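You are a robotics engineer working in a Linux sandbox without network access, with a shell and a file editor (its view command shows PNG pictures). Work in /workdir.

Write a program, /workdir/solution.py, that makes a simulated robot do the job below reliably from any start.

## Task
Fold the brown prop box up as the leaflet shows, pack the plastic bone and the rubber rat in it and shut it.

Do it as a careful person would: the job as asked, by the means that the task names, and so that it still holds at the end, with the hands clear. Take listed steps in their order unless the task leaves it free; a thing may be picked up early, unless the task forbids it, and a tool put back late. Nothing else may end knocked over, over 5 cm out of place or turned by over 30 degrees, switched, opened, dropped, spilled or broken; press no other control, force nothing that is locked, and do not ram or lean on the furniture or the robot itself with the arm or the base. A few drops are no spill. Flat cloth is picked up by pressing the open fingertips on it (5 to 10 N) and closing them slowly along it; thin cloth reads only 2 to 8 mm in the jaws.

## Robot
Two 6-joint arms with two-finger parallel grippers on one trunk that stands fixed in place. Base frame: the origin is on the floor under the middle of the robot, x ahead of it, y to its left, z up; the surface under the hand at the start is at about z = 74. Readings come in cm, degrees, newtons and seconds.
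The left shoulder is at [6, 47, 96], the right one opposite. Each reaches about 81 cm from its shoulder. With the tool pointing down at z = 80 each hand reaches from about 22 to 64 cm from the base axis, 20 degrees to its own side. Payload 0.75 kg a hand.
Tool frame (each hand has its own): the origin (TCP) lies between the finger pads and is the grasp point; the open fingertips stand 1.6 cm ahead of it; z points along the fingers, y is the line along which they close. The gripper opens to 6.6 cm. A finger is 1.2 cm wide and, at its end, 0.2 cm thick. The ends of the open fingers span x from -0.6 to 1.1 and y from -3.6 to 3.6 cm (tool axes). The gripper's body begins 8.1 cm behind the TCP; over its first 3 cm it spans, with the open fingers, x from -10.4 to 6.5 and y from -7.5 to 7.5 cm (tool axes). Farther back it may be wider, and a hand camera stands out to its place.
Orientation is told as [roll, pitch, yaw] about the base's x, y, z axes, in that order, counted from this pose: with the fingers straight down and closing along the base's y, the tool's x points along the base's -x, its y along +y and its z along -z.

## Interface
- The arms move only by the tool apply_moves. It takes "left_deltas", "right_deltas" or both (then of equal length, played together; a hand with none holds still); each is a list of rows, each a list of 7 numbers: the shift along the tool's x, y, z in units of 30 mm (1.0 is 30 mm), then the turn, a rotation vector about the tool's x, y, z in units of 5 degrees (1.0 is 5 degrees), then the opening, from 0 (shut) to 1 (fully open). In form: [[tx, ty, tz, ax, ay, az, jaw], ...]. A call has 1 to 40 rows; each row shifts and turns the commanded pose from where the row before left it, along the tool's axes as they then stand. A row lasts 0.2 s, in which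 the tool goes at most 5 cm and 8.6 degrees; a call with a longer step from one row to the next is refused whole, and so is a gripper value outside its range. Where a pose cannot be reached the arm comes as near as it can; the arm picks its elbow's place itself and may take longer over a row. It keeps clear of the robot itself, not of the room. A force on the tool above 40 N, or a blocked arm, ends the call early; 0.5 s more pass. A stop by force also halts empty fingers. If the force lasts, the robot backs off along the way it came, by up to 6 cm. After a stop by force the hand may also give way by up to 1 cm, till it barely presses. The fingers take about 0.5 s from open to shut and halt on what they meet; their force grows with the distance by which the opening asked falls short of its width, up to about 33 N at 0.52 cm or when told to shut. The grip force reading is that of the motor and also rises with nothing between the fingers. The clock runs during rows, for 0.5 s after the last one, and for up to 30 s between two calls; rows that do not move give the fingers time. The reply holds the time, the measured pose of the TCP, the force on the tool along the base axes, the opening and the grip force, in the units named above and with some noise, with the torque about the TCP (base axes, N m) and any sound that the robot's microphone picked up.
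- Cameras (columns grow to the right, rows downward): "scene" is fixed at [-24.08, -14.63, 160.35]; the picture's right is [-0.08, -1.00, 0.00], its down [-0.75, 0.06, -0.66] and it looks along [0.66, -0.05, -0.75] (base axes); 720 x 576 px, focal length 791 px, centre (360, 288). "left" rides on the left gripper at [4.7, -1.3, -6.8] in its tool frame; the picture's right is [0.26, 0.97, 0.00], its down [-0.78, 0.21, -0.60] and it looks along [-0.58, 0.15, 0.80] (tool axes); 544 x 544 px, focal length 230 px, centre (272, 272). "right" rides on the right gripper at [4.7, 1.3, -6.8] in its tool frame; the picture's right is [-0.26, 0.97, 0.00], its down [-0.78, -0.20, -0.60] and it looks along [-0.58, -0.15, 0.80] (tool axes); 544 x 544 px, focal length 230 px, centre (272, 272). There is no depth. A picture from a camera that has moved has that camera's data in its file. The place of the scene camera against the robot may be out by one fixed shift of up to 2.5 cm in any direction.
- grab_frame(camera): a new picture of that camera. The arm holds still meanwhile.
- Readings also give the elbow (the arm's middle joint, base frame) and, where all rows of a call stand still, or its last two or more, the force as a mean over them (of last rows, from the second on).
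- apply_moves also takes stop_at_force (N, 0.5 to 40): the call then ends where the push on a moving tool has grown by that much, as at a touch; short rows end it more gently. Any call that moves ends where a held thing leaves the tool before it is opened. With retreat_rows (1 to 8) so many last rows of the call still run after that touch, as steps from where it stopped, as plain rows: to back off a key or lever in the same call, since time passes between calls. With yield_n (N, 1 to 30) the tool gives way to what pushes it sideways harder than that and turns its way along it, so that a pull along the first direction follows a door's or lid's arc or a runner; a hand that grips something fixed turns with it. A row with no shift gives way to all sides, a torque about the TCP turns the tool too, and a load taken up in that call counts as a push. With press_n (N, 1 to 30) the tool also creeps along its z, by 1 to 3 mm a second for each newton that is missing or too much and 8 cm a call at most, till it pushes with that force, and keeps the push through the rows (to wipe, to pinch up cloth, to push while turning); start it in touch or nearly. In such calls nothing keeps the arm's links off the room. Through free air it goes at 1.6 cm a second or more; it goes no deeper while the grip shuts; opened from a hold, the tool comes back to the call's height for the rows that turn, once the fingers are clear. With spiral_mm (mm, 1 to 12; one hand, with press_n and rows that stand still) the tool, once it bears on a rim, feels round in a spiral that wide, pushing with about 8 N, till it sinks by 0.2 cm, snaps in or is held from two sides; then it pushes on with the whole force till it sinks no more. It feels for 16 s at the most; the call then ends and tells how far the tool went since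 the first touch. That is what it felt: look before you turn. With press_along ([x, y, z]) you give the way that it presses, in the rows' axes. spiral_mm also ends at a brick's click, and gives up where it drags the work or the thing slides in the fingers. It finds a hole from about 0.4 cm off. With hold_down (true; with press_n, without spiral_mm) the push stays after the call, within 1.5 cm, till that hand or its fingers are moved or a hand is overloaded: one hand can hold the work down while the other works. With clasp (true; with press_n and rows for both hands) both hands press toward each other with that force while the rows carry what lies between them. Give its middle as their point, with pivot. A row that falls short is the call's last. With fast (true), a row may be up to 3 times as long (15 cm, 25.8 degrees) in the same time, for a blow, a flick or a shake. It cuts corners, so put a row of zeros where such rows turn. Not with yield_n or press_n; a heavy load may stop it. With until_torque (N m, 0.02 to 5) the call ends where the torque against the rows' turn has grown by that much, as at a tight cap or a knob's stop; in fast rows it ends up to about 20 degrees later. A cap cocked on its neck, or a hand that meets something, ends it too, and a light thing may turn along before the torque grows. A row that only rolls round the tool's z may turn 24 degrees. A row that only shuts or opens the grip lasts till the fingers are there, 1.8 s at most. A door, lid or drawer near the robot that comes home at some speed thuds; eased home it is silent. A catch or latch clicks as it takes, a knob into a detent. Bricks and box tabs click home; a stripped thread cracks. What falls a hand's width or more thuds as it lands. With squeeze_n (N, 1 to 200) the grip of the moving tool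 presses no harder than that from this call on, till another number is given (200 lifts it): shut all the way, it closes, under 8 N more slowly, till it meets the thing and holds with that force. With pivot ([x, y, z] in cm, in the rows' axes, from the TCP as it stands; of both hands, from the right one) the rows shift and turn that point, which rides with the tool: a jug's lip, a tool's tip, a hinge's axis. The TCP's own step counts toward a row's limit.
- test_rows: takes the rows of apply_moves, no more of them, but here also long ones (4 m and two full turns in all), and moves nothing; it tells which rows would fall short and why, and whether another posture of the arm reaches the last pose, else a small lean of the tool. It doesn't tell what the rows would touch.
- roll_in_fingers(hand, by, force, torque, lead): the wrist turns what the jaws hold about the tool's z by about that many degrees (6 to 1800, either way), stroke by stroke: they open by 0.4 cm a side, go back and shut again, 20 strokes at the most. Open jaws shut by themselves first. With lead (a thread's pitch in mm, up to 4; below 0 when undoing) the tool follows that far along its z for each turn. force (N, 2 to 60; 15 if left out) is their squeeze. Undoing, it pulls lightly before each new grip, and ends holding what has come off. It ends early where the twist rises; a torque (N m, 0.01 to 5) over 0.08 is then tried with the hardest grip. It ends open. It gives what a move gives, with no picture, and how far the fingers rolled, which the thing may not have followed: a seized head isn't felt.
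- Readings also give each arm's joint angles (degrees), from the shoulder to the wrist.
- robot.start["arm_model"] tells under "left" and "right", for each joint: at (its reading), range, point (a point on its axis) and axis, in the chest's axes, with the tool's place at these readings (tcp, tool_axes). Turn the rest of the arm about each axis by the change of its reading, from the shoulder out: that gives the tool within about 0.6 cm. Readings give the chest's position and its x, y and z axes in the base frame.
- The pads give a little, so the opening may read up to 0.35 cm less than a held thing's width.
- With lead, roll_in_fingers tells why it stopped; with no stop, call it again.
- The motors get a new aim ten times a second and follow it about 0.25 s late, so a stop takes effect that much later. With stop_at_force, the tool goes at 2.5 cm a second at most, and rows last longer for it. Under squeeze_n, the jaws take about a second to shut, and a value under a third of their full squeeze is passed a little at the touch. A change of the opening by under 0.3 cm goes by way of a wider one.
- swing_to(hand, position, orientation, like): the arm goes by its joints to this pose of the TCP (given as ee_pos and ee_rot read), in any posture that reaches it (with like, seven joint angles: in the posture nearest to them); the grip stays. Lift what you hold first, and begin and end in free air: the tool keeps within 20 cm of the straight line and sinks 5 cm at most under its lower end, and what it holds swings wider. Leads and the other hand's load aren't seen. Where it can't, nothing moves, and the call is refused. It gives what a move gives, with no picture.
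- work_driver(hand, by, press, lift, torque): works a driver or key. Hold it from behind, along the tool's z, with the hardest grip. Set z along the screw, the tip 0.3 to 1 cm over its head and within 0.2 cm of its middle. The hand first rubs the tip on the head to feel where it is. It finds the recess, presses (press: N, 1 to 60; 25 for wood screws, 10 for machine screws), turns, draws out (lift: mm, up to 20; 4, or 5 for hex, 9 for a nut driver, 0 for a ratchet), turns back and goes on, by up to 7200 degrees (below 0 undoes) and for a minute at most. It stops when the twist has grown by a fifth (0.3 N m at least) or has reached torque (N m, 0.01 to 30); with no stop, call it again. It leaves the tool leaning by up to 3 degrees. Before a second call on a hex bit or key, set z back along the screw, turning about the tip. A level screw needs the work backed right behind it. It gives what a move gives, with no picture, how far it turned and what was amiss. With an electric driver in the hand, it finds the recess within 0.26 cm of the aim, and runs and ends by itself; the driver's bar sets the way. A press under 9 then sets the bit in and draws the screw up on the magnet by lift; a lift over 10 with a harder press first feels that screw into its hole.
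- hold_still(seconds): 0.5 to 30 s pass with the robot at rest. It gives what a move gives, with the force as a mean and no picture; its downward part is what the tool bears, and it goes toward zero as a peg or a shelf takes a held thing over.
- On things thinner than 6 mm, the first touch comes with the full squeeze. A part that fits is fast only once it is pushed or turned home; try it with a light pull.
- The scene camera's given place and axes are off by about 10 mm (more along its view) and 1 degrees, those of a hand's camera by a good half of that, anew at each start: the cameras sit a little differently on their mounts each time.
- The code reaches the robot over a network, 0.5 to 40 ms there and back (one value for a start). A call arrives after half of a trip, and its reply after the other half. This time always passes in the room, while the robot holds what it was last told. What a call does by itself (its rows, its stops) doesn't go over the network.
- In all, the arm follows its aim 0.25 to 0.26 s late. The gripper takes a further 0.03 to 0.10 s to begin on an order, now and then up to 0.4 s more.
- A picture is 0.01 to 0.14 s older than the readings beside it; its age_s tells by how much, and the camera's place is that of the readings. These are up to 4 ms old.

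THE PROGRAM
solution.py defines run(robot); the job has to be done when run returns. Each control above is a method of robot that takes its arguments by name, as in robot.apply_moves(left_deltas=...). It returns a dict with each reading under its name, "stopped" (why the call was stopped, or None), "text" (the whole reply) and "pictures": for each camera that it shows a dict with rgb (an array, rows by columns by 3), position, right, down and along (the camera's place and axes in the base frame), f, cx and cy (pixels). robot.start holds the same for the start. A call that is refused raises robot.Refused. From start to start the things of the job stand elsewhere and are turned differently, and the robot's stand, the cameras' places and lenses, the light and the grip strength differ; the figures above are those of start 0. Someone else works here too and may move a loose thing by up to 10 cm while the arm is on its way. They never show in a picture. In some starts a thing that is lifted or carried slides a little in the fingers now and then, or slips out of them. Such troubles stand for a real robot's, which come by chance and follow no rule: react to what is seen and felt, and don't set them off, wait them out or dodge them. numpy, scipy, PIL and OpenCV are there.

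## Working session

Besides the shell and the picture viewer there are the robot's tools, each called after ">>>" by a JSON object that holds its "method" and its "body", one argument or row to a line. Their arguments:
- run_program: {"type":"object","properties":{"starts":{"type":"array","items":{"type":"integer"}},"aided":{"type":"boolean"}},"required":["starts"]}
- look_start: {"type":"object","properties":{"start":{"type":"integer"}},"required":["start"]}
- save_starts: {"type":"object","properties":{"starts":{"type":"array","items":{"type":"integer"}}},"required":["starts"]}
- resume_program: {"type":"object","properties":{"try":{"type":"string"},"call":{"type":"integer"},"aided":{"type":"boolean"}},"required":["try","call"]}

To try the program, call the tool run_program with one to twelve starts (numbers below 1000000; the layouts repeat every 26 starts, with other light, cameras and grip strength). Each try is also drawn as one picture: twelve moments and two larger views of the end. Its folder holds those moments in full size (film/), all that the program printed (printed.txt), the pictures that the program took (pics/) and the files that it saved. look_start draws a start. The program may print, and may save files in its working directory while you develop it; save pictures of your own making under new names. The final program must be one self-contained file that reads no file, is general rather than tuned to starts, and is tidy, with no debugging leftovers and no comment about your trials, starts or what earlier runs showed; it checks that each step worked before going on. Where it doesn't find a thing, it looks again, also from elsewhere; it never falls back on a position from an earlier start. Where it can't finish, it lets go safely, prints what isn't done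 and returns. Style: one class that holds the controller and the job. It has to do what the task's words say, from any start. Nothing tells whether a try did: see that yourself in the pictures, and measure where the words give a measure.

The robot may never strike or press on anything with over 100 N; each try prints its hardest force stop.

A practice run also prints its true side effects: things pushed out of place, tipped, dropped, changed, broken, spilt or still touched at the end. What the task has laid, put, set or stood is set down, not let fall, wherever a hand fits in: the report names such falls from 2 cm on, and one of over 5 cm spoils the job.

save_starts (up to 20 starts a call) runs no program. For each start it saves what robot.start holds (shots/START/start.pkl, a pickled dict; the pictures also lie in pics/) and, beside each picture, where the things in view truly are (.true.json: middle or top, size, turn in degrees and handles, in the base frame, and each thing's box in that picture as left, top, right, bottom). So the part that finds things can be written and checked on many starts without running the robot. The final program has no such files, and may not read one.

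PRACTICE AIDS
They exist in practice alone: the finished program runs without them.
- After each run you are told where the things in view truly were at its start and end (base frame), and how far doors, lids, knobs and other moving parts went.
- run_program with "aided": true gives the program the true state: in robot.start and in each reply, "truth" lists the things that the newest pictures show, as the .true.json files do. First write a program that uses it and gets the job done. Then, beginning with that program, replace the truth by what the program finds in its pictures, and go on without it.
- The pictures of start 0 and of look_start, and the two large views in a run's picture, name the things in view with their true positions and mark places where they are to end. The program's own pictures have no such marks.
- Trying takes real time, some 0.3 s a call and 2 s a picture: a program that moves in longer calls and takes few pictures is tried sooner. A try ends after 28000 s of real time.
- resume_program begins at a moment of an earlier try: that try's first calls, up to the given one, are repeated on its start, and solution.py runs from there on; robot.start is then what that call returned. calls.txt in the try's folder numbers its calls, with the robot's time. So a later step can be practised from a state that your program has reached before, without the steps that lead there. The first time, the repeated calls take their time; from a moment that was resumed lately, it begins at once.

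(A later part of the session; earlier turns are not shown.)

```bash
cd /workdir; wc -l fin/*.py; cat b.sh; cat fin/a_geom.py
```

```text
   301 fin/a_geom.py
   242 fin/b_vision.py
    78 fin/c_room.py
    53 fin/d_ways.py
   292 fin/e_steps.py
   355 fin/f_core.py
   198 fin/g_plan.py
   308 fin/h_fold.py
   149 fin/i_pack.py
    31 fin/j_run.py
     9 fin/x1.py
     2 fin/x2.py
    70 fin/z_dev.py
  2088 total
#!/bin/sh
cat fin/[a-y]_*.py fin/z_dev.py fin/$1.py > solution.py; python3 -c "import solution"
"""Fold a flat mailer box, pack a bone and a rat in it and shut it, with two arms.

Lengths are in cm, angles in degrees, forces in N.  The box frame has its origin under the
middle of the base; +Y points to the rolled front wall, -Y to the lid, and +Z is up.
"""
import re
from collections import Counter
from contextlib import suppress
from dataclasses import dataclass, replace
from functools import partial
from itertools import product

import cv2
import numpy as np
from scipy.spatial import cKDTree
from scipy.spatial.transform import Rotation


# ---------------------------------------------------------------- small geometry

def vec(*values):
    return np.array(values, float)


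def unit(v):
    v = np.asarray(v, float)
    return v / np.maximum(np.linalg.norm(v, axis=-1, keepdims=True), 1e-12)


def cross(a, b):
    a, b = np.asarray(a, float), np.asarray(b, float)
    return a[..., [1, 2, 0]] * b[..., [2, 0, 1]] - a[..., [2, 0, 1]] * b[..., [1, 2, 0]]


def sin(deg):
    return np.sin(np.radians(deg))


def cos(deg):
    return np.cos(np.radians(deg))


def atan2(y, x):
    return np.degrees(np.arctan2(y, x))


def polar(deg):
    return vec(cos(deg), sin(deg))


def wrap(deg, period=360):
    return (deg + period / 2) % period - period / 2


def turn(rotvec):
    return cv2.Rodrigues(np.radians(np.array(rotvec, float)))[0]


def rotvec(matrix):
    return np.degrees(Rotation.from_matrix(matrix).as_rotvec())


def about(axis, deg):
    """Rotation matrices about the x, y or z axis (0, 1, 2) for any array of angles."""
    c, s, i, j = cos(deg), sin(deg), (axis + 1) % 3, (axis + 2) % 3
    m = np.zeros(np.shape(deg) + (3, 3))
    m[..., axis, axis] = 1
    m[..., i, i], m[..., i, j], m[..., j, i], m[..., j, j] = c, -s, s, c
    return m


def aim(z, y):
    """Tool axes with the fingers along z, closing as nearly as possible along y."""
    z = unit(z)
    y = unit(y - z * (z @ y))
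    return np.array([cross(y, z), y, z]).T


def lean(azimuth, tilt):
    """The downward direction, tilted towards an azimuth."""
    return vec(*(sin(tilt) * polar(azimuth)), -cos(tilt))


UP = vec(0, 0, 1)
TABLE_Z = 74.0


# ---------------------------------------------------------------- the arms

HANDS = ('left', 'right')
SIDE = {'left': -1, 'right': 1}
SHOULDER = {'left': vec(6, 47, 96.01), 'right': vec(6, -47, 96.01)}
UPPER_ARM, FOREARM, HAND, ELBOW_ZERO = 30.59, 30.0, 19.97, 78.69
JOINT_RANGE = np.array([[-175, 175], [-104, 70], [2, 178], [-175, 175], [-105, 126], [-175, 175.]])
DOWN = np.diag([-1., 1, -1])
FLANGE = np.array([[0, 0, 1], [0, 1, 0], [-1, 0, 0.]])
OPEN = 6.59
TIP = vec(.25, 0, 1.65)
STIFFNESS = vec(1.4, 4.2, 5, .8, 1.2, .17)      # N m per degree of each joint
FRICTION = vec(.15, 1.14, .4, .15, .28, .17)    # degrees by which each joint trails
ARM_ERROR = vec(1, 1, 1, 1.5, 2.5, 1.5, *[.5] * 3, *[.6] * 3, .08, .15, 1, 1, *[.3] * 8, *[.15] * 6)


def forward(hand, q):
    """TCP, tool axes, joint axes and a point on each joint axis."""
    base = turn((0, 0, q[0]))
    fore = base @ turn((0, q[1] + q[2] - 90, 0))
    rolled = fore @ turn((q[3], 0, 0))
    bent = rolled @ turn((0, q[4], 0))
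    tool = bent @ turn((q[5], 0, 0)) @ FLANGE
    shoulder = SHOULDER[hand]
    elbow = shoulder + UPPER_ARM * base @ vec(cos(q[1] - ELBOW_ZERO), 0, -sin(q[1] - ELBOW_ZERO))
    wrist = elbow + FOREARM * fore[:, 0]
    axes = np.array([UP, base[:, 1], base[:, 1], fore[:, 0], rolled[:, 1], bent[:, 0]])
    return wrist + HAND * tool[:, 2], tool, axes, np.array([shoulder, shoulder, elbow, wrist, wrist, wrist])


def inverse(hand, tcp, tool):
    """Joint angles, elbow and shoulder-to-wrist distance for any array of poses."""
    d = tcp - HAND * tool[..., 2] - SHOULDER[hand]
    reach = np.linalg.norm(d, axis=-1)
    r = np.clip(reach, 5, UPPER_ARM + FOREARM - .01)
    rise = np.degrees(np.arcsin(d[..., 2] / np.maximum(reach, 1e-6))
                      + np.arccos((UPPER_ARM ** 2 + r * r - FOREARM ** 2) / (2 * UPPER_ARM * r)))
    bend = np.degrees(np.arccos((r * r - UPPER_ARM ** 2 - FOREARM ** 2) / (2 * UPPER_ARM * FOREARM)))
    yaw = atan2(d[..., 1], d[..., 0])
    m = np.swapaxes(about(2, yaw) @ about(1, bend - rise), -1, -2) @ tool @ FLANGE.T
    q = np.stack([yaw, ELBOW_ZERO - rise, bend + 90 - ELBOW_ZERO, atan2(m[..., 1, 0], -m[..., 2, 0]),
                  np.degrees(np.arccos(np.clip(m[..., 0, 0], -1, 1))), atan2(m[..., 0, 1], m[..., 0, 2])], -1)
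    elbow = SHOULDER[hand] + UPPER_ARM * np.stack([cos(rise) * cos(yaw), cos(rise) * sin(yaw), sin(rise)], -1)
    return q, elbow, reach


def joints_for(hand, tcp, tool, near=None):
    """Joint angles for one pose (the wrist posture nearest to `near`), or None out of reach."""
    q, _, reach = inverse(hand, tcp, tool)
    if reach > UPPER_ARM + FOREARM - .02:
        return None
    if near is None:
        return q
    flipped = q * [1, 1, 1, 1, -1, 1] + [0, 0, 0, 180, 0, 180]
    return min((near + wrap(x - near) for x in (q, flipped)), key=lambda x: abs(x - near).sum())


def joint_margin(q):
    return np.minimum(q - JOINT_RANGE[:, 0], JOINT_RANGE[:, 1] - q).min(-1)


def read_pose(hand, reply):
    tool = Rotation.from_euler('xyz', reply[hand + '_ee_rot'], degrees=True).as_matrix() @ DOWN
    return np.array(reply[hand + '_ee_pos'], float), tool


def read_joints(hand, reply):
    s = SIDE[hand]
    coarse = np.array(reply[hand + '_joint angles'])[[0, 1, 3, 4, 5, 6]] * [s, 1, 1, s, 1, s]
    fine = joints_for(hand, *read_pose(hand, reply), coarse)
    return coarse if fine is None or abs(fine - coarse).max() > 3 else fine


def gravity_torque(tcp, tool, axes, points):
    """Torque of the arm's own weight on joints 2 to 5."""
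    centres = np.array([points[1] + 21 * unit(points[2] - points[1]), (points[2] + points[3]) / 2,
                        points[3] - 4 * axes[3], tcp - 11.5 * tool[:, 2]])
    carried = np.array([[.8, .32, .41, .72], [0, .32, .41, .72], [0, 0, .41, .72], [0, 0, 0, .72]])
    arms = (carried[..., None] * (centres - points[1:5, None])).sum(1)
    return .0981 * (axes[1:5] * cross(arms, -UP)).sum(1)


def true_pose(hand, q, error):
    """Where the tool really is at motor angles q, and how that depends on the arm's errors.

    The errors: 6 joint offsets, 6 of the camera's mount, 4 sags under load, 8 tilts of axes, 6 lengths.
    """
    tcp, tool, axes, points = forward(hand, q + error[:6])
    load = gravity_torque(tcp, tool, axes, points) - [8, 3.4, 0, 0]
    upper = unit(points[2] - points[1])

    def screws(directions, through):
        return np.vstack([np.radians(cross(directions, tcp - through).T), directions.T])

    normals = cross([axes[0], upper, axes[2], axes[3], axes[4]], axes[[1, 1, 3, 4, 5]])
    joints = screws(axes, points)
    tilts = screws(np.array([[1, 0, 0], [0, 1, 0], normals[0], upper, *normals[1:]]), points[[0, 0, 1, 2, 2, 2, 3, 3]])
    lengths = np.vstack([np.array([*np.eye(3), upper, axes[3], axes[1]]).T, np.zeros((3, 6))])
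    jacobian = np.hstack([joints, np.zeros((6, 6)), joints[:, 1:5] * load, tilts, lengths])
    change = jacobian[:, 12:] @ error[12:]
    return tcp + change[:3], turn(change[3:]) @ tool, jacobian


# ---------------------------------------------------------------- the box

def mirrored(outline):
    return [(-x, y) for x, y in outline][::-1]


SIDE_WALL = [(8.15, -8.32), (13.05, -8.32), (13.05, 8.33), (8.15, 8.33)]
FRONT_EAR = [(8.42, 8.33), (12.92, 8.33), (12.92, 11.9), (11.9, 14.28), (8.42, 14.28)]
BACK_EAR = [(8.42, -8.32), (8.42, -14.0), (11.9, -14.0), (12.92, -12.0), (12.92, -8.32)]
WING = [(7.7, -14.3), (7.7, -29.3), (11.68, -27.75), (11.68, -18.85), (10.25, -16.5), (8.75, -14.9)]
# name: (parent, a point on the crease, the crease's axis, outline in the flat blank)
PANELS = {
    'base': (None, (0, 0), (1, 0), [(-8.15, -8.65), (8.15, -8.65), (8.15, 8.67), (-8.15, 8.67)]),
    'left side': ('base', (8.15, 0), (0, -1), SIDE_WALL),
    'right side': ('base', (-8.15, 0), (0, 1), mirrored(SIDE_WALL)),
    'left front ear': ('left side', (0, 8.33), (1, 0), FRONT_EAR),
    'right front ear': ('right side', (0, 8.33), (1, 0), mirrored(FRONT_EAR)),
    'left back ear': ('left side', (0, -8.32), (-1, 0), BACK_EAR),
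    'right back ear': ('right side', (0, -8.32), (-1, 0), mirrored(BACK_EAR)),
    'front wall': ('base', (0, 8.67), (1, 0), [(-8.15, 8.67), (8.15, 8.67), (8.15, 13.56), (-8.15, 13.56)]),
    'wall top': ('front wall', (0, 13.56), (1, 0), [(-7.85, 13.56), (7.85, 13.56), (7.85, 14.24), (-7.85, 14.24)]),
    'inner wall': ('wall top', (0, 14.24), (1, 0), [(-7.85, 14.24), (7.85, 14.24), (7.66, 18.82), (-7.66, 18.82)]),
    'back wall': ('base', (0, -8.65), (-1, 0), [(-8.15, -13.55), (8.15, -13.55), (8.15, -8.65), (-8.15, -8.65)]),
    'lid': ('back wall', (0, -13.55), (-1, 0), [(-7.7, -29.84), (7.7, -29.84), (7.7, -13.55), (-7.7, -13.55)]),
    'left lid wing': ('lid', (7.7, 0), (0, -1), WING),
    'right lid wing': ('lid', (-7.7, 0), (0, 1), mirrored(WING)),
    'lid flap': ('lid', (0, -29.84), (-1, 0), [(-5.95, -33.95), (5.95, -33.95), (6.96, -29.84), (-6.96, -29.84)]),
}
NAMES = list(PANELS)
INDEX = {name: i for i, name in enumerate(NAMES)}
HALF_CARD = .15
TABS = (2.85, 6.1, .28)     # the inner wall's tabs: from |x|, to |x|, how far they stand out


def fold_vector(angles):
    return np.array([angles.get(name, 0.) for name in NAMES])


def panel_frames(folds):
    """Axes and origin of each panel's middle plane, for one fold angle per panel."""
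    axes, origins = np.tile(np.eye(3), (len(NAMES), 1, 1)), np.tile(HALF_CARD * UP, (len(NAMES), 1))
    for i, (parent, pivot, axis, _) in enumerate(PANELS.values()):
        if parent:
            k, pivot, fold = INDEX[parent], vec(*pivot, 0), turn(vec(*axis, 0) * folds[i])
            axes[i], origins[i] = axes[k] @ fold, origins[k] + axes[k] @ (pivot - fold @ pivot)
    return axes, origins


def panel_point(name, point, angles):
    axes, origins = panel_frames(fold_vector(angles))
    return np.asarray(point) @ axes[INDEX[name]].T + origins[INDEX[name]]


def half_planes(outline):
    """Rows (nx, ny, c) with nx x + ny y + c <= 0 inside a convex outline; always six of them."""
    a = np.array(outline)
    along = unit(np.roll(a, -1, 0) - a)
    normal = np.c_[along[:, 1], -along[:, 0]]
    rows = np.c_[normal, -(normal * a).sum(1)]
    return rows[np.arange(6) % len(rows)]


BOUNDS = np.array([half_planes(panel[3]) for panel in PANELS.values()])


def moved_by(name):
    """The creases that move a panel: its own and those of its parents."""
    return [] if name == 'base' else [INDEX[name]] + moved_by(PANELS[name][0])


MOVED_BY = np.array([[i in moved_by(name) for i in range(len(NAMES))] for name in NAMES])


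def outline_samples(step=.45):
    """Points along all edges: position, outward normal, panel, and whether the edge is the panel's own crease."""
    rows = []
    for i, (name, (parent, _, _, outline)) in enumerate(PANELS.items()):
        for a, b in zip(np.array(outline), np.roll(outline, -1, 0)):
            length, along = np.linalg.norm(b - a), unit(b - a)
            normal = vec(along[1], -along[0])
            for s in np.arange(.3, length - .25, step):
                p = a + s * along
                beyond = [NAMES[k] for k in np.flatnonzero((BOUNDS @ vec(*(p + .05 * normal), 1)).max(1) < 0)]
                if beyond and parent not in beyond or beyond and name == 'inner wall':
                    continue
                if name == 'inner wall' and normal[1] > .9 and TABS[0] < abs(p[0]) < TABS[1]:
                    p = p + TABS[2] * normal
                rows.append([*p, 0, *normal, 0, i, bool(beyond)])
    rows = np.array(rows)
    return rows[:, :3], rows[:, 3:6], rows[:, 6].astype(int), rows[:, 7] > 0


EDGE_POINT, EDGE_NORMAL, EDGE_PANEL, EDGE_CREASE = outline_samples()


def surface_samples(name, step):
    """Points all over a panel, its rim included, in the flat blank."""
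    outline = np.array(PANELS[name][3])
    low, high = outline.min(0), outline.max(0)
    grid = np.mgrid[low[0]:high[0]:step, low[1]:high[1]:step].reshape(2, -1).T
    inside = (np.c_[grid, np.ones(len(grid))] @ BOUNDS[INDEX[name]].T).max(1) < 0
    rim = [np.linspace(a, b, int(np.linalg.norm(b - a) / step) + 2) for a, b in zip(outline, np.roll(outline, 1, 0))]
    points = np.vstack([grid[inside]] + rim)
    return np.c_[points, np.zeros(len(points))]


SURFACE = [surface_samples(name, 1.5) for name in NAMES]


def box_points(folds):
    return np.vstack([points @ axes.T + origin for points, axes, origin in zip(SURFACE, *panel_frames(folds))])
```

```bash
cd /workdir; cat fin/b_vision.py
```

```text
# ---------------------------------------------------------------- seeing the box

CARD_TINT = .11     # how much redder (log red/green) the card is than the table top


def log_colours(rgb):
    image = cv2.log(cv2.GaussianBlur(rgb.astype(np.float32), (0, 0), .8) + 4)
    return image[..., 0] - image[..., 1], image[..., 0] - image[..., 2], image.mean(2)


def table_colour(rgb, where):
    """Tint, warmth and brightness of the table top, from pixels that show both table and card."""
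    tint, warmth, light = (x[where] for x in log_colours(rgb))
    usable = (light > np.percentile(light, 85) - .5) & (warmth - tint > .1)
    bins = np.arange(-.1, .4, .005)
    counts = np.convolve(np.histogram(tint[usable], bins)[0], np.hanning(7), 'same')
    gap = round(CARD_TINT / .005)
    table = usable & (abs(tint - bins[np.argmax(counts[:-gap] * counts[gap:])]) < .025)
    return vec(*(np.median(x[table]) for x in (tint, warmth, light))) if table.sum() > 500 else None


@dataclass
class View:
    """A picture, prepared for fitting; `axes` (rows: right, down, along) and `eye` are in the box frame."""
    f: float
    centre: np.ndarray
    tint: np.ndarray
    warmth: np.ndarray
    light: np.ndarray
    hidden: np.ndarray
    card: np.ndarray
    slopes: np.ndarray
    axes: np.ndarray = None
    eye: np.ndarray = None

    def project(self, points):
        local = (points - self.eye) @ self.axes.T
        return local[..., :2] / np.maximum(local[..., 2:], .3) * self.f + self.centre, local

    def rays(self, pixels):
        flat = (pixels - self.centre) / self.f
        return unit(np.concatenate([flat, np.ones(flat.shape[:-1] + (1,))], -1) @ self.axes)

    def moved(self, change):
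        return replace(self, eye=self.eye + change[:3], axes=self.axes @ turn(change[3:6]).T)


def prepare(picture, table):
    tint, warmth, light = (x - np.float32(t) for x, t in zip(log_colours(picture['rgb']), table))
    grey = cv2.blur(tint, (3, 3)) < .07 - .1 * (light + .7)
    dark = ((light < -.65) & grey | (light < -1.9)).astype(np.uint8)
    hidden = cv2.dilate(cv2.morphologyEx(dark, cv2.MORPH_OPEN, np.ones((5, 5))), np.ones((9, 9))).astype(np.float32)
    card = np.clip((tint + .05 * np.clip(light, -.3, .6)) / (CARD_TINT - .01), 0, 1)
    slopes = cv2.merge([cv2.Sobel(x, -1, *d, scale=1 / 8) for x in (card, light) for d in ((1, 0), (0, 1))])
    return View(picture['f'], vec(picture['cx'] - .5, picture['cy'] - .5), tint, warmth, light, hidden,
                (2 * card - 1) * (1 - hidden), slopes)


def sample(image, pixels, outside=0):
    flat = np.clip(pixels, -99, 9999).reshape(len(pixels), -1, 2).astype(np.float32)
    values = cv2.remap(image, flat, None, cv2.INTER_LINEAR, borderValue=outside)
    return values.reshape(pixels.shape[:-1] + image.shape[2:])


def first_hit(eye, rays, axes, origins):
    """Distance to the first panel along each ray (inf for none), and that panel."""
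    start = np.einsum('kij,ki->kj', axes, eye - origins)
    local = rays @ axes
    distance = -start[:, 2:] / np.where(abs(local[..., 2]) < 1e-6, 1e-6, local[..., 2])
    at = start[:, None, :2] + distance[..., None] * local[..., :2]
    inside = (at @ BOUNDS[..., :2].transpose(0, 2, 1) + BOUNDS[:, None, :, 2]).max(2) < 0
    distance = np.where(inside & (distance > 0), distance, np.inf)
    return distance.min(0), distance.argmin(0)


def visible_edges(view, folds):
    """The edges that should show: point, pixel, outward image normal, panel, and whether no card lies behind."""
    axes, origins = panel_frames(folds)
    frame = axes[EDGE_PANEL]
    point = np.einsum('nij,nj->ni', frame, EDGE_POINT) + origins[EDGE_PANEL]
    pixel, local = view.project(point)
    keep = (local[:, 2] > 1.5) & (sample(view.hidden, pixel, 1) < .1)
    if not keep.any():
        return None
    point, frame, panel, crease = point[keep], frame[keep], EDGE_PANEL[keep], EDGE_CREASE[keep]
    out, face = np.einsum('nij,nj->ni', frame, EDGE_NORMAL[keep]), frame[..., 2]
    depth = np.linalg.norm(point - view.eye, axis=1)
    ray = (point - view.eye) / depth[:, None]
    across = unit(cross(cross(face, out), ray))
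    across *= np.sign((across * out).sum(1, keepdims=True) + 1e-9)
    thick = HALF_CARD * np.where(crease[:, None], across, face * np.sign((face * across).sum(1, keepdims=True)))
    beyond = unit(point + thick + across * np.maximum(.32, 3 * depth / view.f)[:, None] - view.eye)
    distance, behind = (x.reshape(2, -1) for x in first_hit(view.eye, np.vstack([ray, beyond]), axes, origins))
    free = np.isinf(distance[1])
    flush = (abs((axes[behind[1], :, 2] * face).sum(1)) > .94) & (abs(distance[1] - depth) < 1.2)
    seen = (distance.min(0) > depth - .5) & (free | ~flush & (~crease | (distance[1] > depth + 1)))
    rim = seen & ~crease & ((out * ray).sum(1) < 0) & (2 * (thick * across).sum(1) * view.f / depth > 3)
    index = np.r_[np.flatnonzero(seen), np.flatnonzero(rim)]
    if len(index) < 3:
        return None
    point = np.vstack([(point + thick)[seen], (point - thick)[rim]])
    pixel = view.project(point)[0]
    along = unit(view.project(point + .05 * cross(face, out)[index])[0] - pixel)
    normal = along[:, ::-1] * [1, -1]
    normal *= np.sign(((view.project(point + .05 * across[index])[0] - pixel) * normal).sum(1, keepdims=True))
    return point, pixel, normal, panel[index], np.r_[free[seen], np.zeros(rim.sum(), bool)]


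def edge_strength(view, pixel, normal, free, offsets):
    """How clear an edge is (1: just visible) at each offset along the normals."""
    at = pixel[:, None] + offsets[:, None] * normal[:, None]
    along = normal[:, None, ::-1] * [2, -2]
    slopes = sum(sample(view.slopes, at + k * along) for k in (-1, 0, 1)) / 3
    card, light = ((slopes[..., k:k + 2] * normal[:, None]).sum(-1) for k in (0, 2))
    return np.where(free[:, None], -card / .07, abs(light) / .022) * (sample(view.hidden, at, 1) < .1)


def silhouette(view, folds, shrink):
    axes, origins = panel_frames(folds)
    mask = np.zeros([n // shrink for n in view.card.shape], np.uint8)
    for (_, _, _, outline), frame, origin in zip(PANELS.values(), axes, origins):
        corners = view.project(np.array(outline) @ frame[:, :2].T + origin)[1]
        if corners[:, 2].min() < 1:
            clipped = []
            for a, b in zip(corners, np.roll(corners, -1, 0)):
                clipped += [a] * int(a[2] >= 1)
                if (a[2] >= 1) != (b[2] >= 1):
                    clipped.append(a + (b - a) * (1 - a[2]) / (b[2] - a[2]))
            if not clipped:
                continue
            corners = np.array(clipped)
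        pixels = (corners[:, :2] / corners[:, 2:] * view.f + view.centre + .5) / shrink - .5
        cv2.fillConvexPoly(mask, (pixels * 8).astype(np.int32), 1, shift=3)
    return mask


def likeness(view, folds, small_card):
    """How well a folded state explains the picture (a log-likelihood, roughly)."""
    score = .1 * (small_card * silhouette(view, folds, 4)).sum()
    edges = visible_edges(view, folds)
    if edges:
        _, pixel, normal, _, free = edges
        strength = edge_strength(view, pixel, normal, free, vec(-1.5, 0, 1.5)).max(1)
        score += (np.clip(strength, .4, 2.2) - 1.2).sum()
    return score


def scan_crease(view, folds, index, mean, spread):
    """The most likely angle of one crease."""
    small_card = cv2.resize(view.card, None, fx=.25, fy=.25, interpolation=cv2.INTER_AREA)

    def score(angle):
        trial = folds.copy()
        trial[index] = angle
        return likeness(view, trial, small_card) - ((angle - mean) / spread) ** 2

    best = max(np.arange(max(0, mean - 3 * spread), min(135, mean + 3 * spread) + 4, 4), key=score)
    return max((best - 2, best, best + 2), key=score)


def table_grid(view, image, middle, half, step, height=0., outside=0):
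    """An image seen from above; row and column run along x and y of the view's frame."""
    ticks = np.arange(-half, half + step / 2, step)
    points = np.stack(np.broadcast_arrays(middle[0] + ticks[:, None], middle[1] + ticks, height), -1)
    pixel, local = view.project(points)
    return sample(image, np.where(local[..., 2:] > 1, pixel, -99), outside)


def search_box(view, folds, shift, spin):
    """Coarse search on the table: the box's likely (x, y, yaw) in its assumed frame, within so much shift and spin."""
    step, half, middle = .5, 32, vec(0, -7)
    reach = int(np.ceil(shift / step)) * step
    seen = table_grid(view, cv2.blur(view.card, (3, 3)), middle, half + reach, step)
    ticks = np.arange(-half, half + step / 2, step)
    axes, origins = panel_frames(folds)
    near = np.arange(-reach, reach + step / 2, step)
    found = []
    for yaw in np.linspace(-spin, spin, 2 * int(spin / 3) + 1):
        shape = np.zeros((len(ticks), len(ticks)), np.uint8)
        for (_, _, _, outline), frame, origin in zip(PANELS.values(), axes, origins):
            corners = (np.array(outline) @ frame[:, :2].T + origin) @ about(2, yaw).T - view.eye
            ground = view.eye[:2] - corners[:, :2] * view.eye[2] / np.minimum(corners[:, 2:], -.25 * view.eye[2])
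            cv2.fillConvexPoly(shape, ((ground - middle + half)[:, ::-1] * 8 / step).astype(np.int32), 1, shift=3)
        template = 2. * shape - cv2.dilate(shape, np.ones((13, 13)))
        score = cv2.matchTemplate(seen, template.astype(np.float32), cv2.TM_CCORR)
        score -= 20 * ((near[:, None] ** 2 + near ** 2) / shift ** 2 + (yaw / spin) ** 2)
        i, j = np.unravel_index(score.argmax(), score.shape)
        found.append((score[i, j], near[i], near[j], yaw))
    return vec(*max(found)[1:])


def fit_edges(view, folds, prior, start):
    """Refine the camera's pose against the box and the fold angles, from `start`, as changes to `view` and `folds`.

    Gives the changes, their covariance, the number of outline points matched and their share of all.
    """
    stiffness, change, covariance, hits = np.linalg.inv(prior), start.copy(), prior, np.zeros(0, bool)
    for blur in (9, 6, 4, 2.8, 2, 1.4, 1.1, 1):
        now, angles = view.moved(change), folds + change[6:]
        edges = visible_edges(now, angles)
        if edges is None:
            return change, prior, 0, 0
        point, pixel, normal, panel, free = edges
        offsets = np.linspace(-1, 1, 41) * max(5, 3 * blur)
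        strength = edge_strength(now, pixel, normal, free, offsets)
        peak = (strength[:, 1:-1] > np.maximum(1, strength[:, :-2])) & (strength[:, 1:-1] >= strength[:, 2:])
        merit = peak * np.minimum(strength[:, 1:-1], 3) * np.exp(-(offsets[1:-1] / blur) ** 2 / 8)
        rows, j = np.arange(len(point)), merit.argmax(1) + 1
        before, at, after = strength[rows, j - 1], strength[rows, j], strength[rows, j + 1]
        miss = offsets[j] + (offsets[1] - offsets[0]) * (before - after) / np.minimum(2 * (before - 2 * at + after), -1e-6)
        found = merit.max(1) > 0
        local = now.project(point)[1]
        pull = np.c_[normal, -(normal * local[:, :2]).sum(1) / local[:, 2]] * now.f / local[:, 2:] @ now.axes
        axes, origins = panel_frames(angles)
        hinge = np.einsum('kij,kj->ki', axes[..., :2], [panel[2] for panel in PANELS.values()])
        pivot = np.einsum('kij,kj->ki', axes[..., :2], [panel[1] for panel in PANELS.values()]) + origins
        swing = (cross(point, pull) @ hinge.T - pull @ cross(hinge, pivot).T) * MOVED_BY[panel]
        jacobian = np.c_[-pull, np.radians(-cross(point - now.eye, pull)), np.radians(swing)]
        noise = np.hypot(blur, .04 * now.f / local[:, 2]) * np.where(free, 1, 1.3)
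        weight = found * np.where(free, .3, .15 if blur < 5 else .03) / noise ** 2 / (1 + (miss / noise) ** 2 / 2) ** 2
        covariance = np.linalg.inv(jacobian.T @ (jacobian * weight[:, None]) + stiffness)
        change = change + covariance @ (jacobian.T @ (weight * np.where(found, miss, 0)) - stiffness @ change)
        hits = (found & (abs(miss) < 2 * noise))[free]
    return change, covariance, hits.sum(), hits.sum() / max(len(hits), 1)


def fit_box(view, folds, prior):
    """Search for the box, scan the doubtful creases and refine; gives what fit_edges gives."""
    spread, start = np.sqrt(np.diag(prior)), np.zeros(len(prior))
    shift = np.hypot(spread[:2].max(), np.radians(spread[3:5].max()) * view.eye[2])
    if shift > .4:
        x, y, yaw = search_box(view, folds, min(3 * shift, 40), min(3 * spread[5] + 3, 75))
        start[:3], start[5] = about(2, -yaw) @ (view.eye - vec(x, y, 0)) - view.eye, -yaw
    doubtful = np.flatnonzero(spread[6:] > 4)
    for _ in range(2 if len(doubtful) else 1):
        for i in doubtful:
            start[6 + i] = scan_crease(view.moved(start), folds + start[6:], i, folds[i], spread[6 + i]) - folds[i]
        result = fit_edges(view, folds, prior, start)
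        start = result[0].copy()
    return result
```

```bash
cd /workdir; cat fin/d_ways.py fin/e_steps.py
```

```text
# ---------------------------------------------------------------- poses of the hand

@dataclass
class Way:
    """A place `p` for the tool's point `tip` and tool axes `R`, with the jaw opening (cm) and the push wanted there."""
    p: np.ndarray
    R: np.ndarray
    jaw: float = OPEN
    push: tuple = (0, 0, 0)
    rows: int = 1
    tip: tuple = tuple(TIP)

    @property
    def tcp(self):
        return self.p - self.R @ self.tip

    def shifted(self, offset, **changes):
        return replace(self, p=self.p + offset, **changes)

    def raised(self, height, **changes):
        return self.shifted(height * UP, **{'push': (0, 0, 0), 'rows': 1, **changes})

    def carried(self, origin, frame):
        return replace(self, p=origin + frame @ self.p, R=frame @ self.R, push=frame @ self.push)


# Balls (x, y, z, radius in tool axes) round the gripper's rail, motor, cameras and wrist, and round one finger
GRIPPER = np.array([(0, y, -9.8, 2.2) for y in (-5.8, -3, 0, 3, 5.8)]
                   + [(-9, 0, -13, 3.3), (-4.5, 0, -13, 2.5), (4.9, 0, -8.4, 2.1), (0, 0, -14, 3.8), (0, 0, -20, 4.5)])
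FINGER = np.array([(.25, .2, 1.1, .6), (.25, .5, -1.3, 1.3), (.25, .9, -4.8, 2.2)])
GRIPPER_CORNERS = np.array([(x, s * y, z) for x, y, z in ((-10.4, 2.5, -10.2), (6.5, 2, -7), (2, 7.5, -8.1), (-2, 7.5, -8.1))
                            for s in (1, -1)])


def hand_balls(tcp, tool, jaw):
    """Centres and radii of the balls round a hand, for any array of poses."""
    finger = FINGER + [0, jaw / 2, 0, 0]
    balls = np.vstack([GRIPPER, finger, finger * [1, -1, 1, 1]])
    return tcp[..., None, :] + balls[:, :3] @ np.swapaxes(tool, -1, -2), balls[:, 3]


def gap_between(ways, others):
    """The least distance between two hands, each in any of its poses."""
    (a, a_radii), (b, b_radii) = ((np.vstack(x), np.hstack(r)) for x, r in
                                  (zip(*(hand_balls(w.tcp, w.R, w.jaw) for w in group)) for group in (ways, others)))
    return (np.linalg.norm(a[:, None] - b, axis=-1) - a_radii[:, None] - b_radii).min()


def box_frame(pose):
    """Origin and axes of the box for any array of (x, y, yaw)."""
    return pose * [1, 1, 0] + TABLE_Z * UP, about(2, pose[..., 2])


# ---------------------------------------------------------------- how each fold is made

@dataclass
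class Flap:
    """Folding with one hand: a fingertip holds the card down inside the crease while the other works the panel."""
    hinge: np.ndarray
    out: np.ndarray
    length: float
    along: np.ndarray
    slant: float
    corner: int

    def way(self, inside, z, roll, width, jaw=None, press=0, rows=1):
        """The inner fingertip at (inside, z) from the crease, the outer one `width` from it and `roll` higher."""
        closing = self.out * cos(roll) + UP * sin(roll)
        fingers = (self.out * sin(roll) - UP * cos(roll)) * cos(self.slant) + self.along * sin(self.slant)
        tool = aim(fingers, -self.corner * np.sign(cross(closing, fingers) @ self.along) * closing)
        return Way(self.hinge + self.out * inside + UP * z + closing * width / 2, tool,
                   np.clip(width if jaw is None else jaw, 0, OPEN), -press * UP, rows, (1.1 if self.corner > 0 else -.6, 0, 1.7))

    def span(self, inside, roll, angle):
        """The opening at which the outer finger meets the panel's free edge."""
        return (self.length * polar(angle) - [inside, HALF_CARD]) @ polar(roll)

    def gap(self, inside, roll, angle):
        """The opening at which the outer finger meets the panel anywhere."""
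        face = np.linspace(0, self.length)[:, None] * polar(angle) + HALF_CARD * polar(angle - 90) - [inside, .1]
        height = face @ polar(roll + 90)
        return np.clip((face @ polar(roll) - .06 * height)[height > min(0, height.max() - .01)].max(), .3, OPEN)

    def outlooks(self):
        return [self.way(self.length + beyond - OPEN / 2, 9, 0, OPEN) for beyond in (4, 2, 0, -2, -4)]


# The two sweeps of an ear: the inner fingertip's distance and bearing from the corner, by how much the
# jaws lead the ear at some of its angles, the slants that serve, and the ear's first and last angle
EAR_SWEEPS = ((4.8, 170, ((0, 70), (25, 8)), (0, 10, -10, 20), (0, 74)),
              (4.6, 242, ((33, 60, 100, 145), (22, 32, 25, 5)), (20, 10, 27), (33, 150)))
EAR_CARD = {name: np.vstack([surface_samples(name, .2) + z * UP for z in (-HALF_CARD, HALF_CARD)]) for name in NAMES if 'ear' in name}


@dataclass
class Ear:
    """Turning an ear in: one fingertip holds the base down and the other sweeps round it."""
    name: str
    sweep: tuple
    slant: float
    flip: int

    def way(self, angle, z=.2, press=0, rows=1, wider=0):
        distance, bearing, lead = self.sweep[:3]
        mirror = vec(1 if 'left' in self.name else -1, 1 if 'front' in self.name else -1, 1)
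        anchor = mirror * vec(*(distance * polar(bearing) + [8.15, 8.33]), 0)
        card, width = panel_point(self.name, EAR_CARD[self.name], {self.name: angle, PANELS[self.name][0]: 88}), 5
        for _ in range(2):
            roll = max(4.5, np.degrees(.25 / max(width, 2)))
            closing, side, up = (about(2, angle + np.interp(angle, *lead)) @ about(1, -roll) @ about(0, -self.slant)).T * mirror
            foot = anchor + .6 * abs(side[2]) * UP
            sideways, outward, height = np.array([side, closing, up]) @ (card - foot - .3 * UP).T
            width = (outward - .07 * height - 4 * np.max([0 * height, -height, abs(sideways) - .6 - .39 * height], 0)).max()
        width = np.clip(width + wider, 0, OPEN)
        return Way(foot + z * UP + closing * width / 2, aim(-up, self.flip * closing), width, -press * UP, rows)

    def outlooks(self):
        return [replace(self.way(angle, 9.5, wider=3), jaw=OPEN) for angle in (self.sweep[-1][0], 70)]


@dataclass
class Across:
    """Poses for work across the box, given by y and z; the hand rolls about the box's x axis."""
    x: float = 0
    flip: int = -1
    slant: float = 0

    def between(self, point, roll, width=0, jaw=None, push=(0, 0), rows=1):
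        """By the point between the fingertips."""
        up = vec(-sin(self.slant), *(cos(self.slant) * polar(90 - roll)))
        return Way(vec(self.x, *point), aim(-up, self.flip * vec(0, *polar(180 - roll))),
                   np.clip(width if jaw is None else jaw, 0, OPEN), vec(0, *push), rows)

    def front(self, point, roll, width=0, *more, **named):
        """By the fingertip on the front wall's side."""
        return self.between(point + width / 2 * polar(180 - roll), roll, width, *more, **named)

    # The front wall, in three pieces: the wall itself, its narrow top, and the inner wall

    def front_outlooks(self, *_):
        return [self.between((y, z), roll, OPEN) for y, z, roll in ((20.5, 11, 35), (18, 12, 35), (17, 12.5, 45))]

    def under_inner_wall(self, angle):
        roll, hinge = np.interp(angle, [30, 90], [46, 56]), vec(13.56, HALF_CARD) + HALF_CARD * polar(angle - 90)
        point = hinge + (5.2 * polar(angle) - 1.3 * polar(90 - roll) if angle < 90 - roll else 3.9 * polar(angle))
        point += max(0, .2 - point[1]) / cos(roll) * polar(90 - roll)
        return self.front(point, roll, 2.5, push=3 * min(1, angle / 15) * polar(angle + 90) - [0, 2 * (angle < 12)], rows=2)

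    def round_inner_wall(self, wall, top, width, out=0, lift=0, rows=2):
        roll = max(-5, 85 - top - wall)
        point = vec(8.67, HALF_CARD) + 5.1 * polar(wall) + (2.8 + out) * polar(90 - roll)
        return self.between(point, roll, width, push=lift * polar(wall + 90), rows=rows)

    def under_front_wall(self, wall, off=0):
        point = vec(8.67, HALF_CARD) + (.3 + off) * polar(wall - 90) + 4 * polar(wall)
        return self.front(np.maximum(point, .4), 50, push=3 * (off == 0) * polar(wall + 90), rows=2)

    def rolling_in(self, stage, off=0):
        """One finger behind the front wall, the other turning the inner wall down into the tray."""
        wall, top, inner, depth, roll, *push = (np.interp(stage, range(len(ROLLING)), column) for column in ROLLING.T)
        total, width = wall + top + inner, 4.3
        point = panel_point('inner wall', (0, 14.24 + depth, -HALF_CARD), {'front wall': wall, 'wall top': top, 'inner wall': inner})[1:]
        point += (off + np.interp(total, [100, 150, 200], [.2, .15, 0])) * polar(total - 90)
        if stage >= 3:
            foot = vec(8.67, HALF_CARD) + HALF_CARD * polar(wall - 90) - point
            to_face = np.linalg.solve(np.array([polar(-roll), polar(wall)]).T, foot)[0]
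            width = max(to_face, (foot + 4.9 * polar(wall)) @ (polar(-roll) - .07 * polar(90 - roll)), .9)
        return self.between(point + width / 2 * polar(-roll), roll, width, push=push)

    def on_wall_top(self, z, out=0, press=0, rows=1):
        return self.between(vec(8.82 + out, z) - .55 * polar(48), 48, 1.1, push=(0, -press), rows=rows)

    # The back wall, the lid and its flap

    def round_lid_flap(self, rise, flap, width, out=0, lift=0, rows=2):
        flap -= .15 * rise
        point = lid_point(.9 * rise, .1 * rise, 16.29) + (2 + out) * polar(180 - rise - flap)
        return self.between(point, rise + flap - 90, width, push=lift * polar(90 - rise), rows=rows)

    def flap_outlooks(self, rise, flap):
        return [self.round_lid_flap(rise, flap, OPEN, out) for out in (10, 8)]

    def lid_outlooks(self):
        return [self.between((y, z), roll, OPEN) for y, z, roll in ((-14, 22, -30), (-20, 24, -35), (-28, 25, -40))]

    def behind_lid(self, wall, lid, along, roll, width=0, push=1.5, off=.2, rows=2):
        point = lid_point(wall, lid, along) + off * polar(270 - wall - lid) + (width / 2 + .1) * polar(-roll)
        return self.between(point, roll, width, push=push * polar(90 - wall - lid), rows=rows)

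    def tucking(self, slope, y, push, below=2.3):
        """The front finger at y, `below` the flap's crease; the rear one on the lid, which stands at this slope."""
        point = vec(y, 5.05 + 16.29 * sin(slope) - below)
        roll = min(np.arange(-50, 30, .25), key=lambda r: abs((point + 6.69 * polar(180 - r) + [8.9, -5.05]) @ polar(90 + slope) - .2))
        return self.front(point, roll, OPEN, push=push, rows=3)

    def closing(self, wall, lid, flap):
        """The poses that swing the lid over, hook its flap in and lead it down, in groups."""
        along = 11 + 2.2 * cos(flap) / sin(flap)
        return [[self.behind_lid(wall, lid, 14, -65, push=0), self.behind_lid(wall + 15, lid + 5, 14, -65),
                 self.behind_lid(max(70, wall + 20), lid + 16, 13.5, -65)],
                [self.behind_lid(85, max(22, lid + 18), 13, -60), self.behind_lid(88, max(35, lid + 20), 12.5, -55)],
                [self.behind_lid(88, 47, along, -50), self.behind_lid(88, 47, along, -50, OPEN, rows=5),
                 self.behind_lid(87, 55, along, -18, OPEN)],
                [self.tucking(32, 5.4, (-1, -1)), self.tucking(25, 6.3, (-1.5, -1))],
                [self.tucking(19, 6.9, (-2, -1)), self.tucking(15, 7.1, (-2, -1))],
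                [self.tucking(12, 7.3, (-2, -2)), self.tucking(9, 7.6, (-1, -2), 2)]]

    def on_lid(self, z, press=0, rows=4):
        return self.between((5.6, z), -14, OPEN, push=(0, -press), rows=rows)


# the panel's angle, the hand's roll and its press
WALL_BENDING = ((85, 5, 14), (100, 25, 14), (120, 36, 16), (140, 36, 18), (153, 32, 20))
WING_BENDING = ((85, 8, 12), (100, 26, 13), (125, 36, 14), (150, 35, 15), (168, 22, 16))
DIPS = (0, -1.2, 1.2, -2.4, 0, -1.2)     # changes of the hand's roll, tried in turn where a panel's edge is not caught
# front wall, wall top, inner wall; the finger's place on the inner wall; the hand's roll; its push along y and z
ROLLING = np.array([(42, 52, 1, 2.6, 48, 0, 0), (52, 62, 3, 2.6, 50, -1, -1), (62, 70, 5, 2.6, 52, -2, -1.5),
                    (74, 72, 5, 2.6, 54, -4, -1), (81, 77, 5, 2.7, 48, -4, -2.5), (83, 88, 7, 2.8, 38, -3, -4),
                    (85, 93, 14, 3.1, 28, -3, -5), (89, 96, 30, 3.3, 19, -3, -6), (90, 97, 46, 4, 12, -3, -5)])


def lid_point(wall, lid, along):
    return vec(-8.65, HALF_CARD) + 4.9 * polar(180 - wall) + along * polar(180 - wall - lid)


# ---------------------------------------------------------------- the steps, and what room each needs

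class Role:
    """The ways in which one hand can do its part of a step; each option is (means, key poses, merit)."""

    def __init__(self, hand, options, reach=57):
        self.hand, self.reach = hand, reach
        self.means, groups, self.merits = zip(*options)
        self.ways = [way for group in groups for way in group]
        self.starts = np.cumsum([0] + [len(group) for group in groups[:-1]])
        self.tcps, self.tools = np.array([w.tcp for w in self.ways]), np.array([w.R for w in self.ways])


class Step:
    """The hands' roles, the folds made before, and the points of the blank that need the table under them."""

    def __init__(self, roles, folds, support=()):
        self.roles, self.support = roles, np.array([(x, y) for x in (-6.5, 6.5) for y in (-7, 7)] + list(support))
        card = box_points(fold_vector(folds))[:, :2]
        self.outline = np.array([panel_point(name, (*corner, 0), folds) for name in NAMES for corner in PANELS[name][3]])
        low = [centre[:2] + radius * polar(a) for role in roles for way in role.ways
               for centre, radius in zip(*hand_balls(way.tcp, way.R, way.jaw)) if centre[2] - radius < 3.2 for a in range(0, 360, 60)]
        self.footprint, self.zone = cKDTree(card), cKDTree(np.vstack([card] + low))


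def clearance(way, obstacles):
    """How far a hand, but for its fingertips, stays from the points in a tree."""
    centres, radii = hand_balls(way.tcp, way.R, way.jaw)
    return (obstacles.query(centres)[0] - radii).min()


def raised_card(folds):
    points = box_points(folds)
    return np.vstack([points[points[:, 2] > 1], 99 * UP])


def flap_role(hinge, out, length, slants, rolls=(-4, 12, 28, 42)):
    flaps = [Flap(vec(*hinge, 0), vec(*out, 0), length, side * vec(out[1], out[0], 0), slant, corner)
             for side in (1, -1) for slant in slants for corner in (1, -1)]
    return Role('right', [(f, [f.way(-1, .3, roll, 6) for roll in rolls] + [f.way(-4, .3, 0, 6), f.way(-2, 9, 0, 6)],
                           .15 * f.corner - .02 * f.slant) for f in flaps])


def ear_role(name, sweep):
    ears = [Ear(name, sweep, slant, flip) for slant in sweep[3] for flip in (1, -1)]
    return Role('right', [(e, e.outlooks()[:1] + [e.way(a) for a in np.linspace(*sweep[-1], 4)], -.2 * sweep[3].index(e.slant))
                          for e in ears])


def holder_role(hand, point, tilts, azimuths, others, folds):
    """Shut fingertips that hold the blank down at a point, clear of the card and of the other hand's poses."""
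    card, options = cKDTree(raised_card(fold_vector(folds))), []
    for tilt, azimuth, yaw in product(tilts, azimuths, range(0, 360, 30)):
        tool = aim(lean(azimuth, tilt), vec(*polar(yaw), 0))
        way = Way(vec(*point), tool, 0, tip=(.25 - .6 * np.clip(8 * tool[2, 0], -1, 1), 0, 1.68))
        room = min(gap_between([way], others) - 1.5, clearance(way, card) - .5)
        if room > 0:
            options.append((way, [way, way.raised(10)], .3 * min(room, 2) - .01 * tilt))
    return Role(hand, sorted(options, key=lambda option: -option[2])[:30])


def grasp_role(hand):
    """Grasps of a thing that lies along the x axis."""
    options = []
    for roll, slant in product(range(-24, 25, 12), range(-50, 51, 10)):
        way = Way(vec(0, 0, .55 + 1.6 * abs(sin(roll)) + .6 * abs(sin(slant))), about(0, roll) @ about(1, slant) @ DOWN, 5.6)
        options.append((way, [way, way.raised(9)], -.04 * abs(roll) - .02 * abs(slant)))
    return Role(hand, options, 59.5)


def tray_margin(pose):
    """How far a thing in the tray is from where the lid's wings and flap come down."""
    x, y = item_points(pose).T
    return min((4.7 - abs(x)).min(), (y + 6).min(), (3.6 - y).min())


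def plan_steps():
    """All steps in their order."""
    steps, folds, left = {}, {}, Across()

    def add(name, roles, result, support=()):
        steps[name] = Step(roles, dict(folds), support)
        folds.update(result)

    for name, x in (('left side', 1), ('right side', -1)):
        add(name, [flap_role((8.15 * x, 0), (x, 0), 4.9, (10, 16))], {name: 85}, [(13 * x, 0)])
    for name in ('left front ear', 'right front ear', 'left back ear', 'right back ear'):
        add(name, [ear_role(name, sweep) for sweep in EAR_SWEEPS], {name: 78})
    add('inner wall', [flap_role((0, 13.56), (0, 1), 5.22, (12, 17), (-4, 12, 28))], {}, [(0, 19.5)])

    lifter = Across(-3)
    lifting = [lifter.front((21, 3), 46, 2.5), lifter.front((22, 9), 46, 2.5), *map(lifter.under_inner_wall, (5, 60, 104))]
    add('wall top', [Role('left', [(lifter, lifting, 0)]),
                     holder_role('right', (0, 10.8, .2), (30, 36), (75, 90, 105), lifting, folds)], {'wall top': 52}, [(-3, 20.5)])
    rolling = [left.round_inner_wall(0, 52, 3.2, 8), left.round_inner_wall(0, 52, 3.2), left.round_inner_wall(35, 52, 0),
               left.under_front_wall(15), left.under_front_wall(88), left.front((8.8, .2), 2, 3.3)]
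    rolling += [left.rolling_in(stage) for stage in (0, 3, 6, 8)]
    add('front wall', [Role('left', [(left, rolling, 0)], 59),
                       holder_role('right', (0, -5, .2), (15, 22, 28), range(0, 181, 30), rolling, folds)],
        {'front wall': 90, 'wall top': 90, 'inner wall': 90}, [(0, 13)])
    pressing = [Way(vec(0, 7.95, 5.3), aim(lean(60, tilt), vec(flip, 0, 0)), 0) for tilt in (18, 10) for flip in (1, -1)]
    add('wall rim', [Role('right', [(way, [way, way.raised(7)], -.1 * (i // 2)) for i, way in enumerate(pressing)])], {})

    for name, x in (('left lid wing', 1), ('right lid wing', -1)):
        add(name, [flap_role((7.7 * x, -23.3), (x, 0), 3.98, (12, 18))], {name: 95}, [(12 * x, -23.3), (0, -28)])
    add('lid flap', [flap_role((0, -29.84), (0, -1), 4.05, (12, 18))], {'lid flap': 70}, [(0, -34.5)])

    hands = [Across(0, flip, slant) for flip in (1, -1) for slant in (0, 10)]
    raising = Role('right', [(a, [a.round_lid_flap(rise, 70, 0) for rise in (0, 30, 60, 80)]
                              + [a.round_lid_flap(rise, 70, 3.5, 7) for rise in (0, 40)], -.02 * a.slant) for a in hands], 59)
    add('back wall', [raising, holder_role('left', (-1, 2.2, .2), (25, 31, 37), (-85, -70, -55, -40), raising.ways[:2], folds)],
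        {'back wall': 28})
    holding = [Across(-5).on_wall_top(5.2), Across(-5).on_wall_top(11, 4)]
    hands = [Across(2.5, -1, slant) for slant in (10, 5)]
    shutting = [(a, [a.between((-35, 20), -45), a.behind_lid(28, 0, 14, -65, off=4), a.on_lid(5.6)]
                 + [group[-1] for group in a.closing(28, 0, 70)], .03 * a.slant) for a in hands]
    add('lid', [Role('right', shutting, 59), Role('left', [(Across(-5), holding, 0)])], {})
    return steps
```

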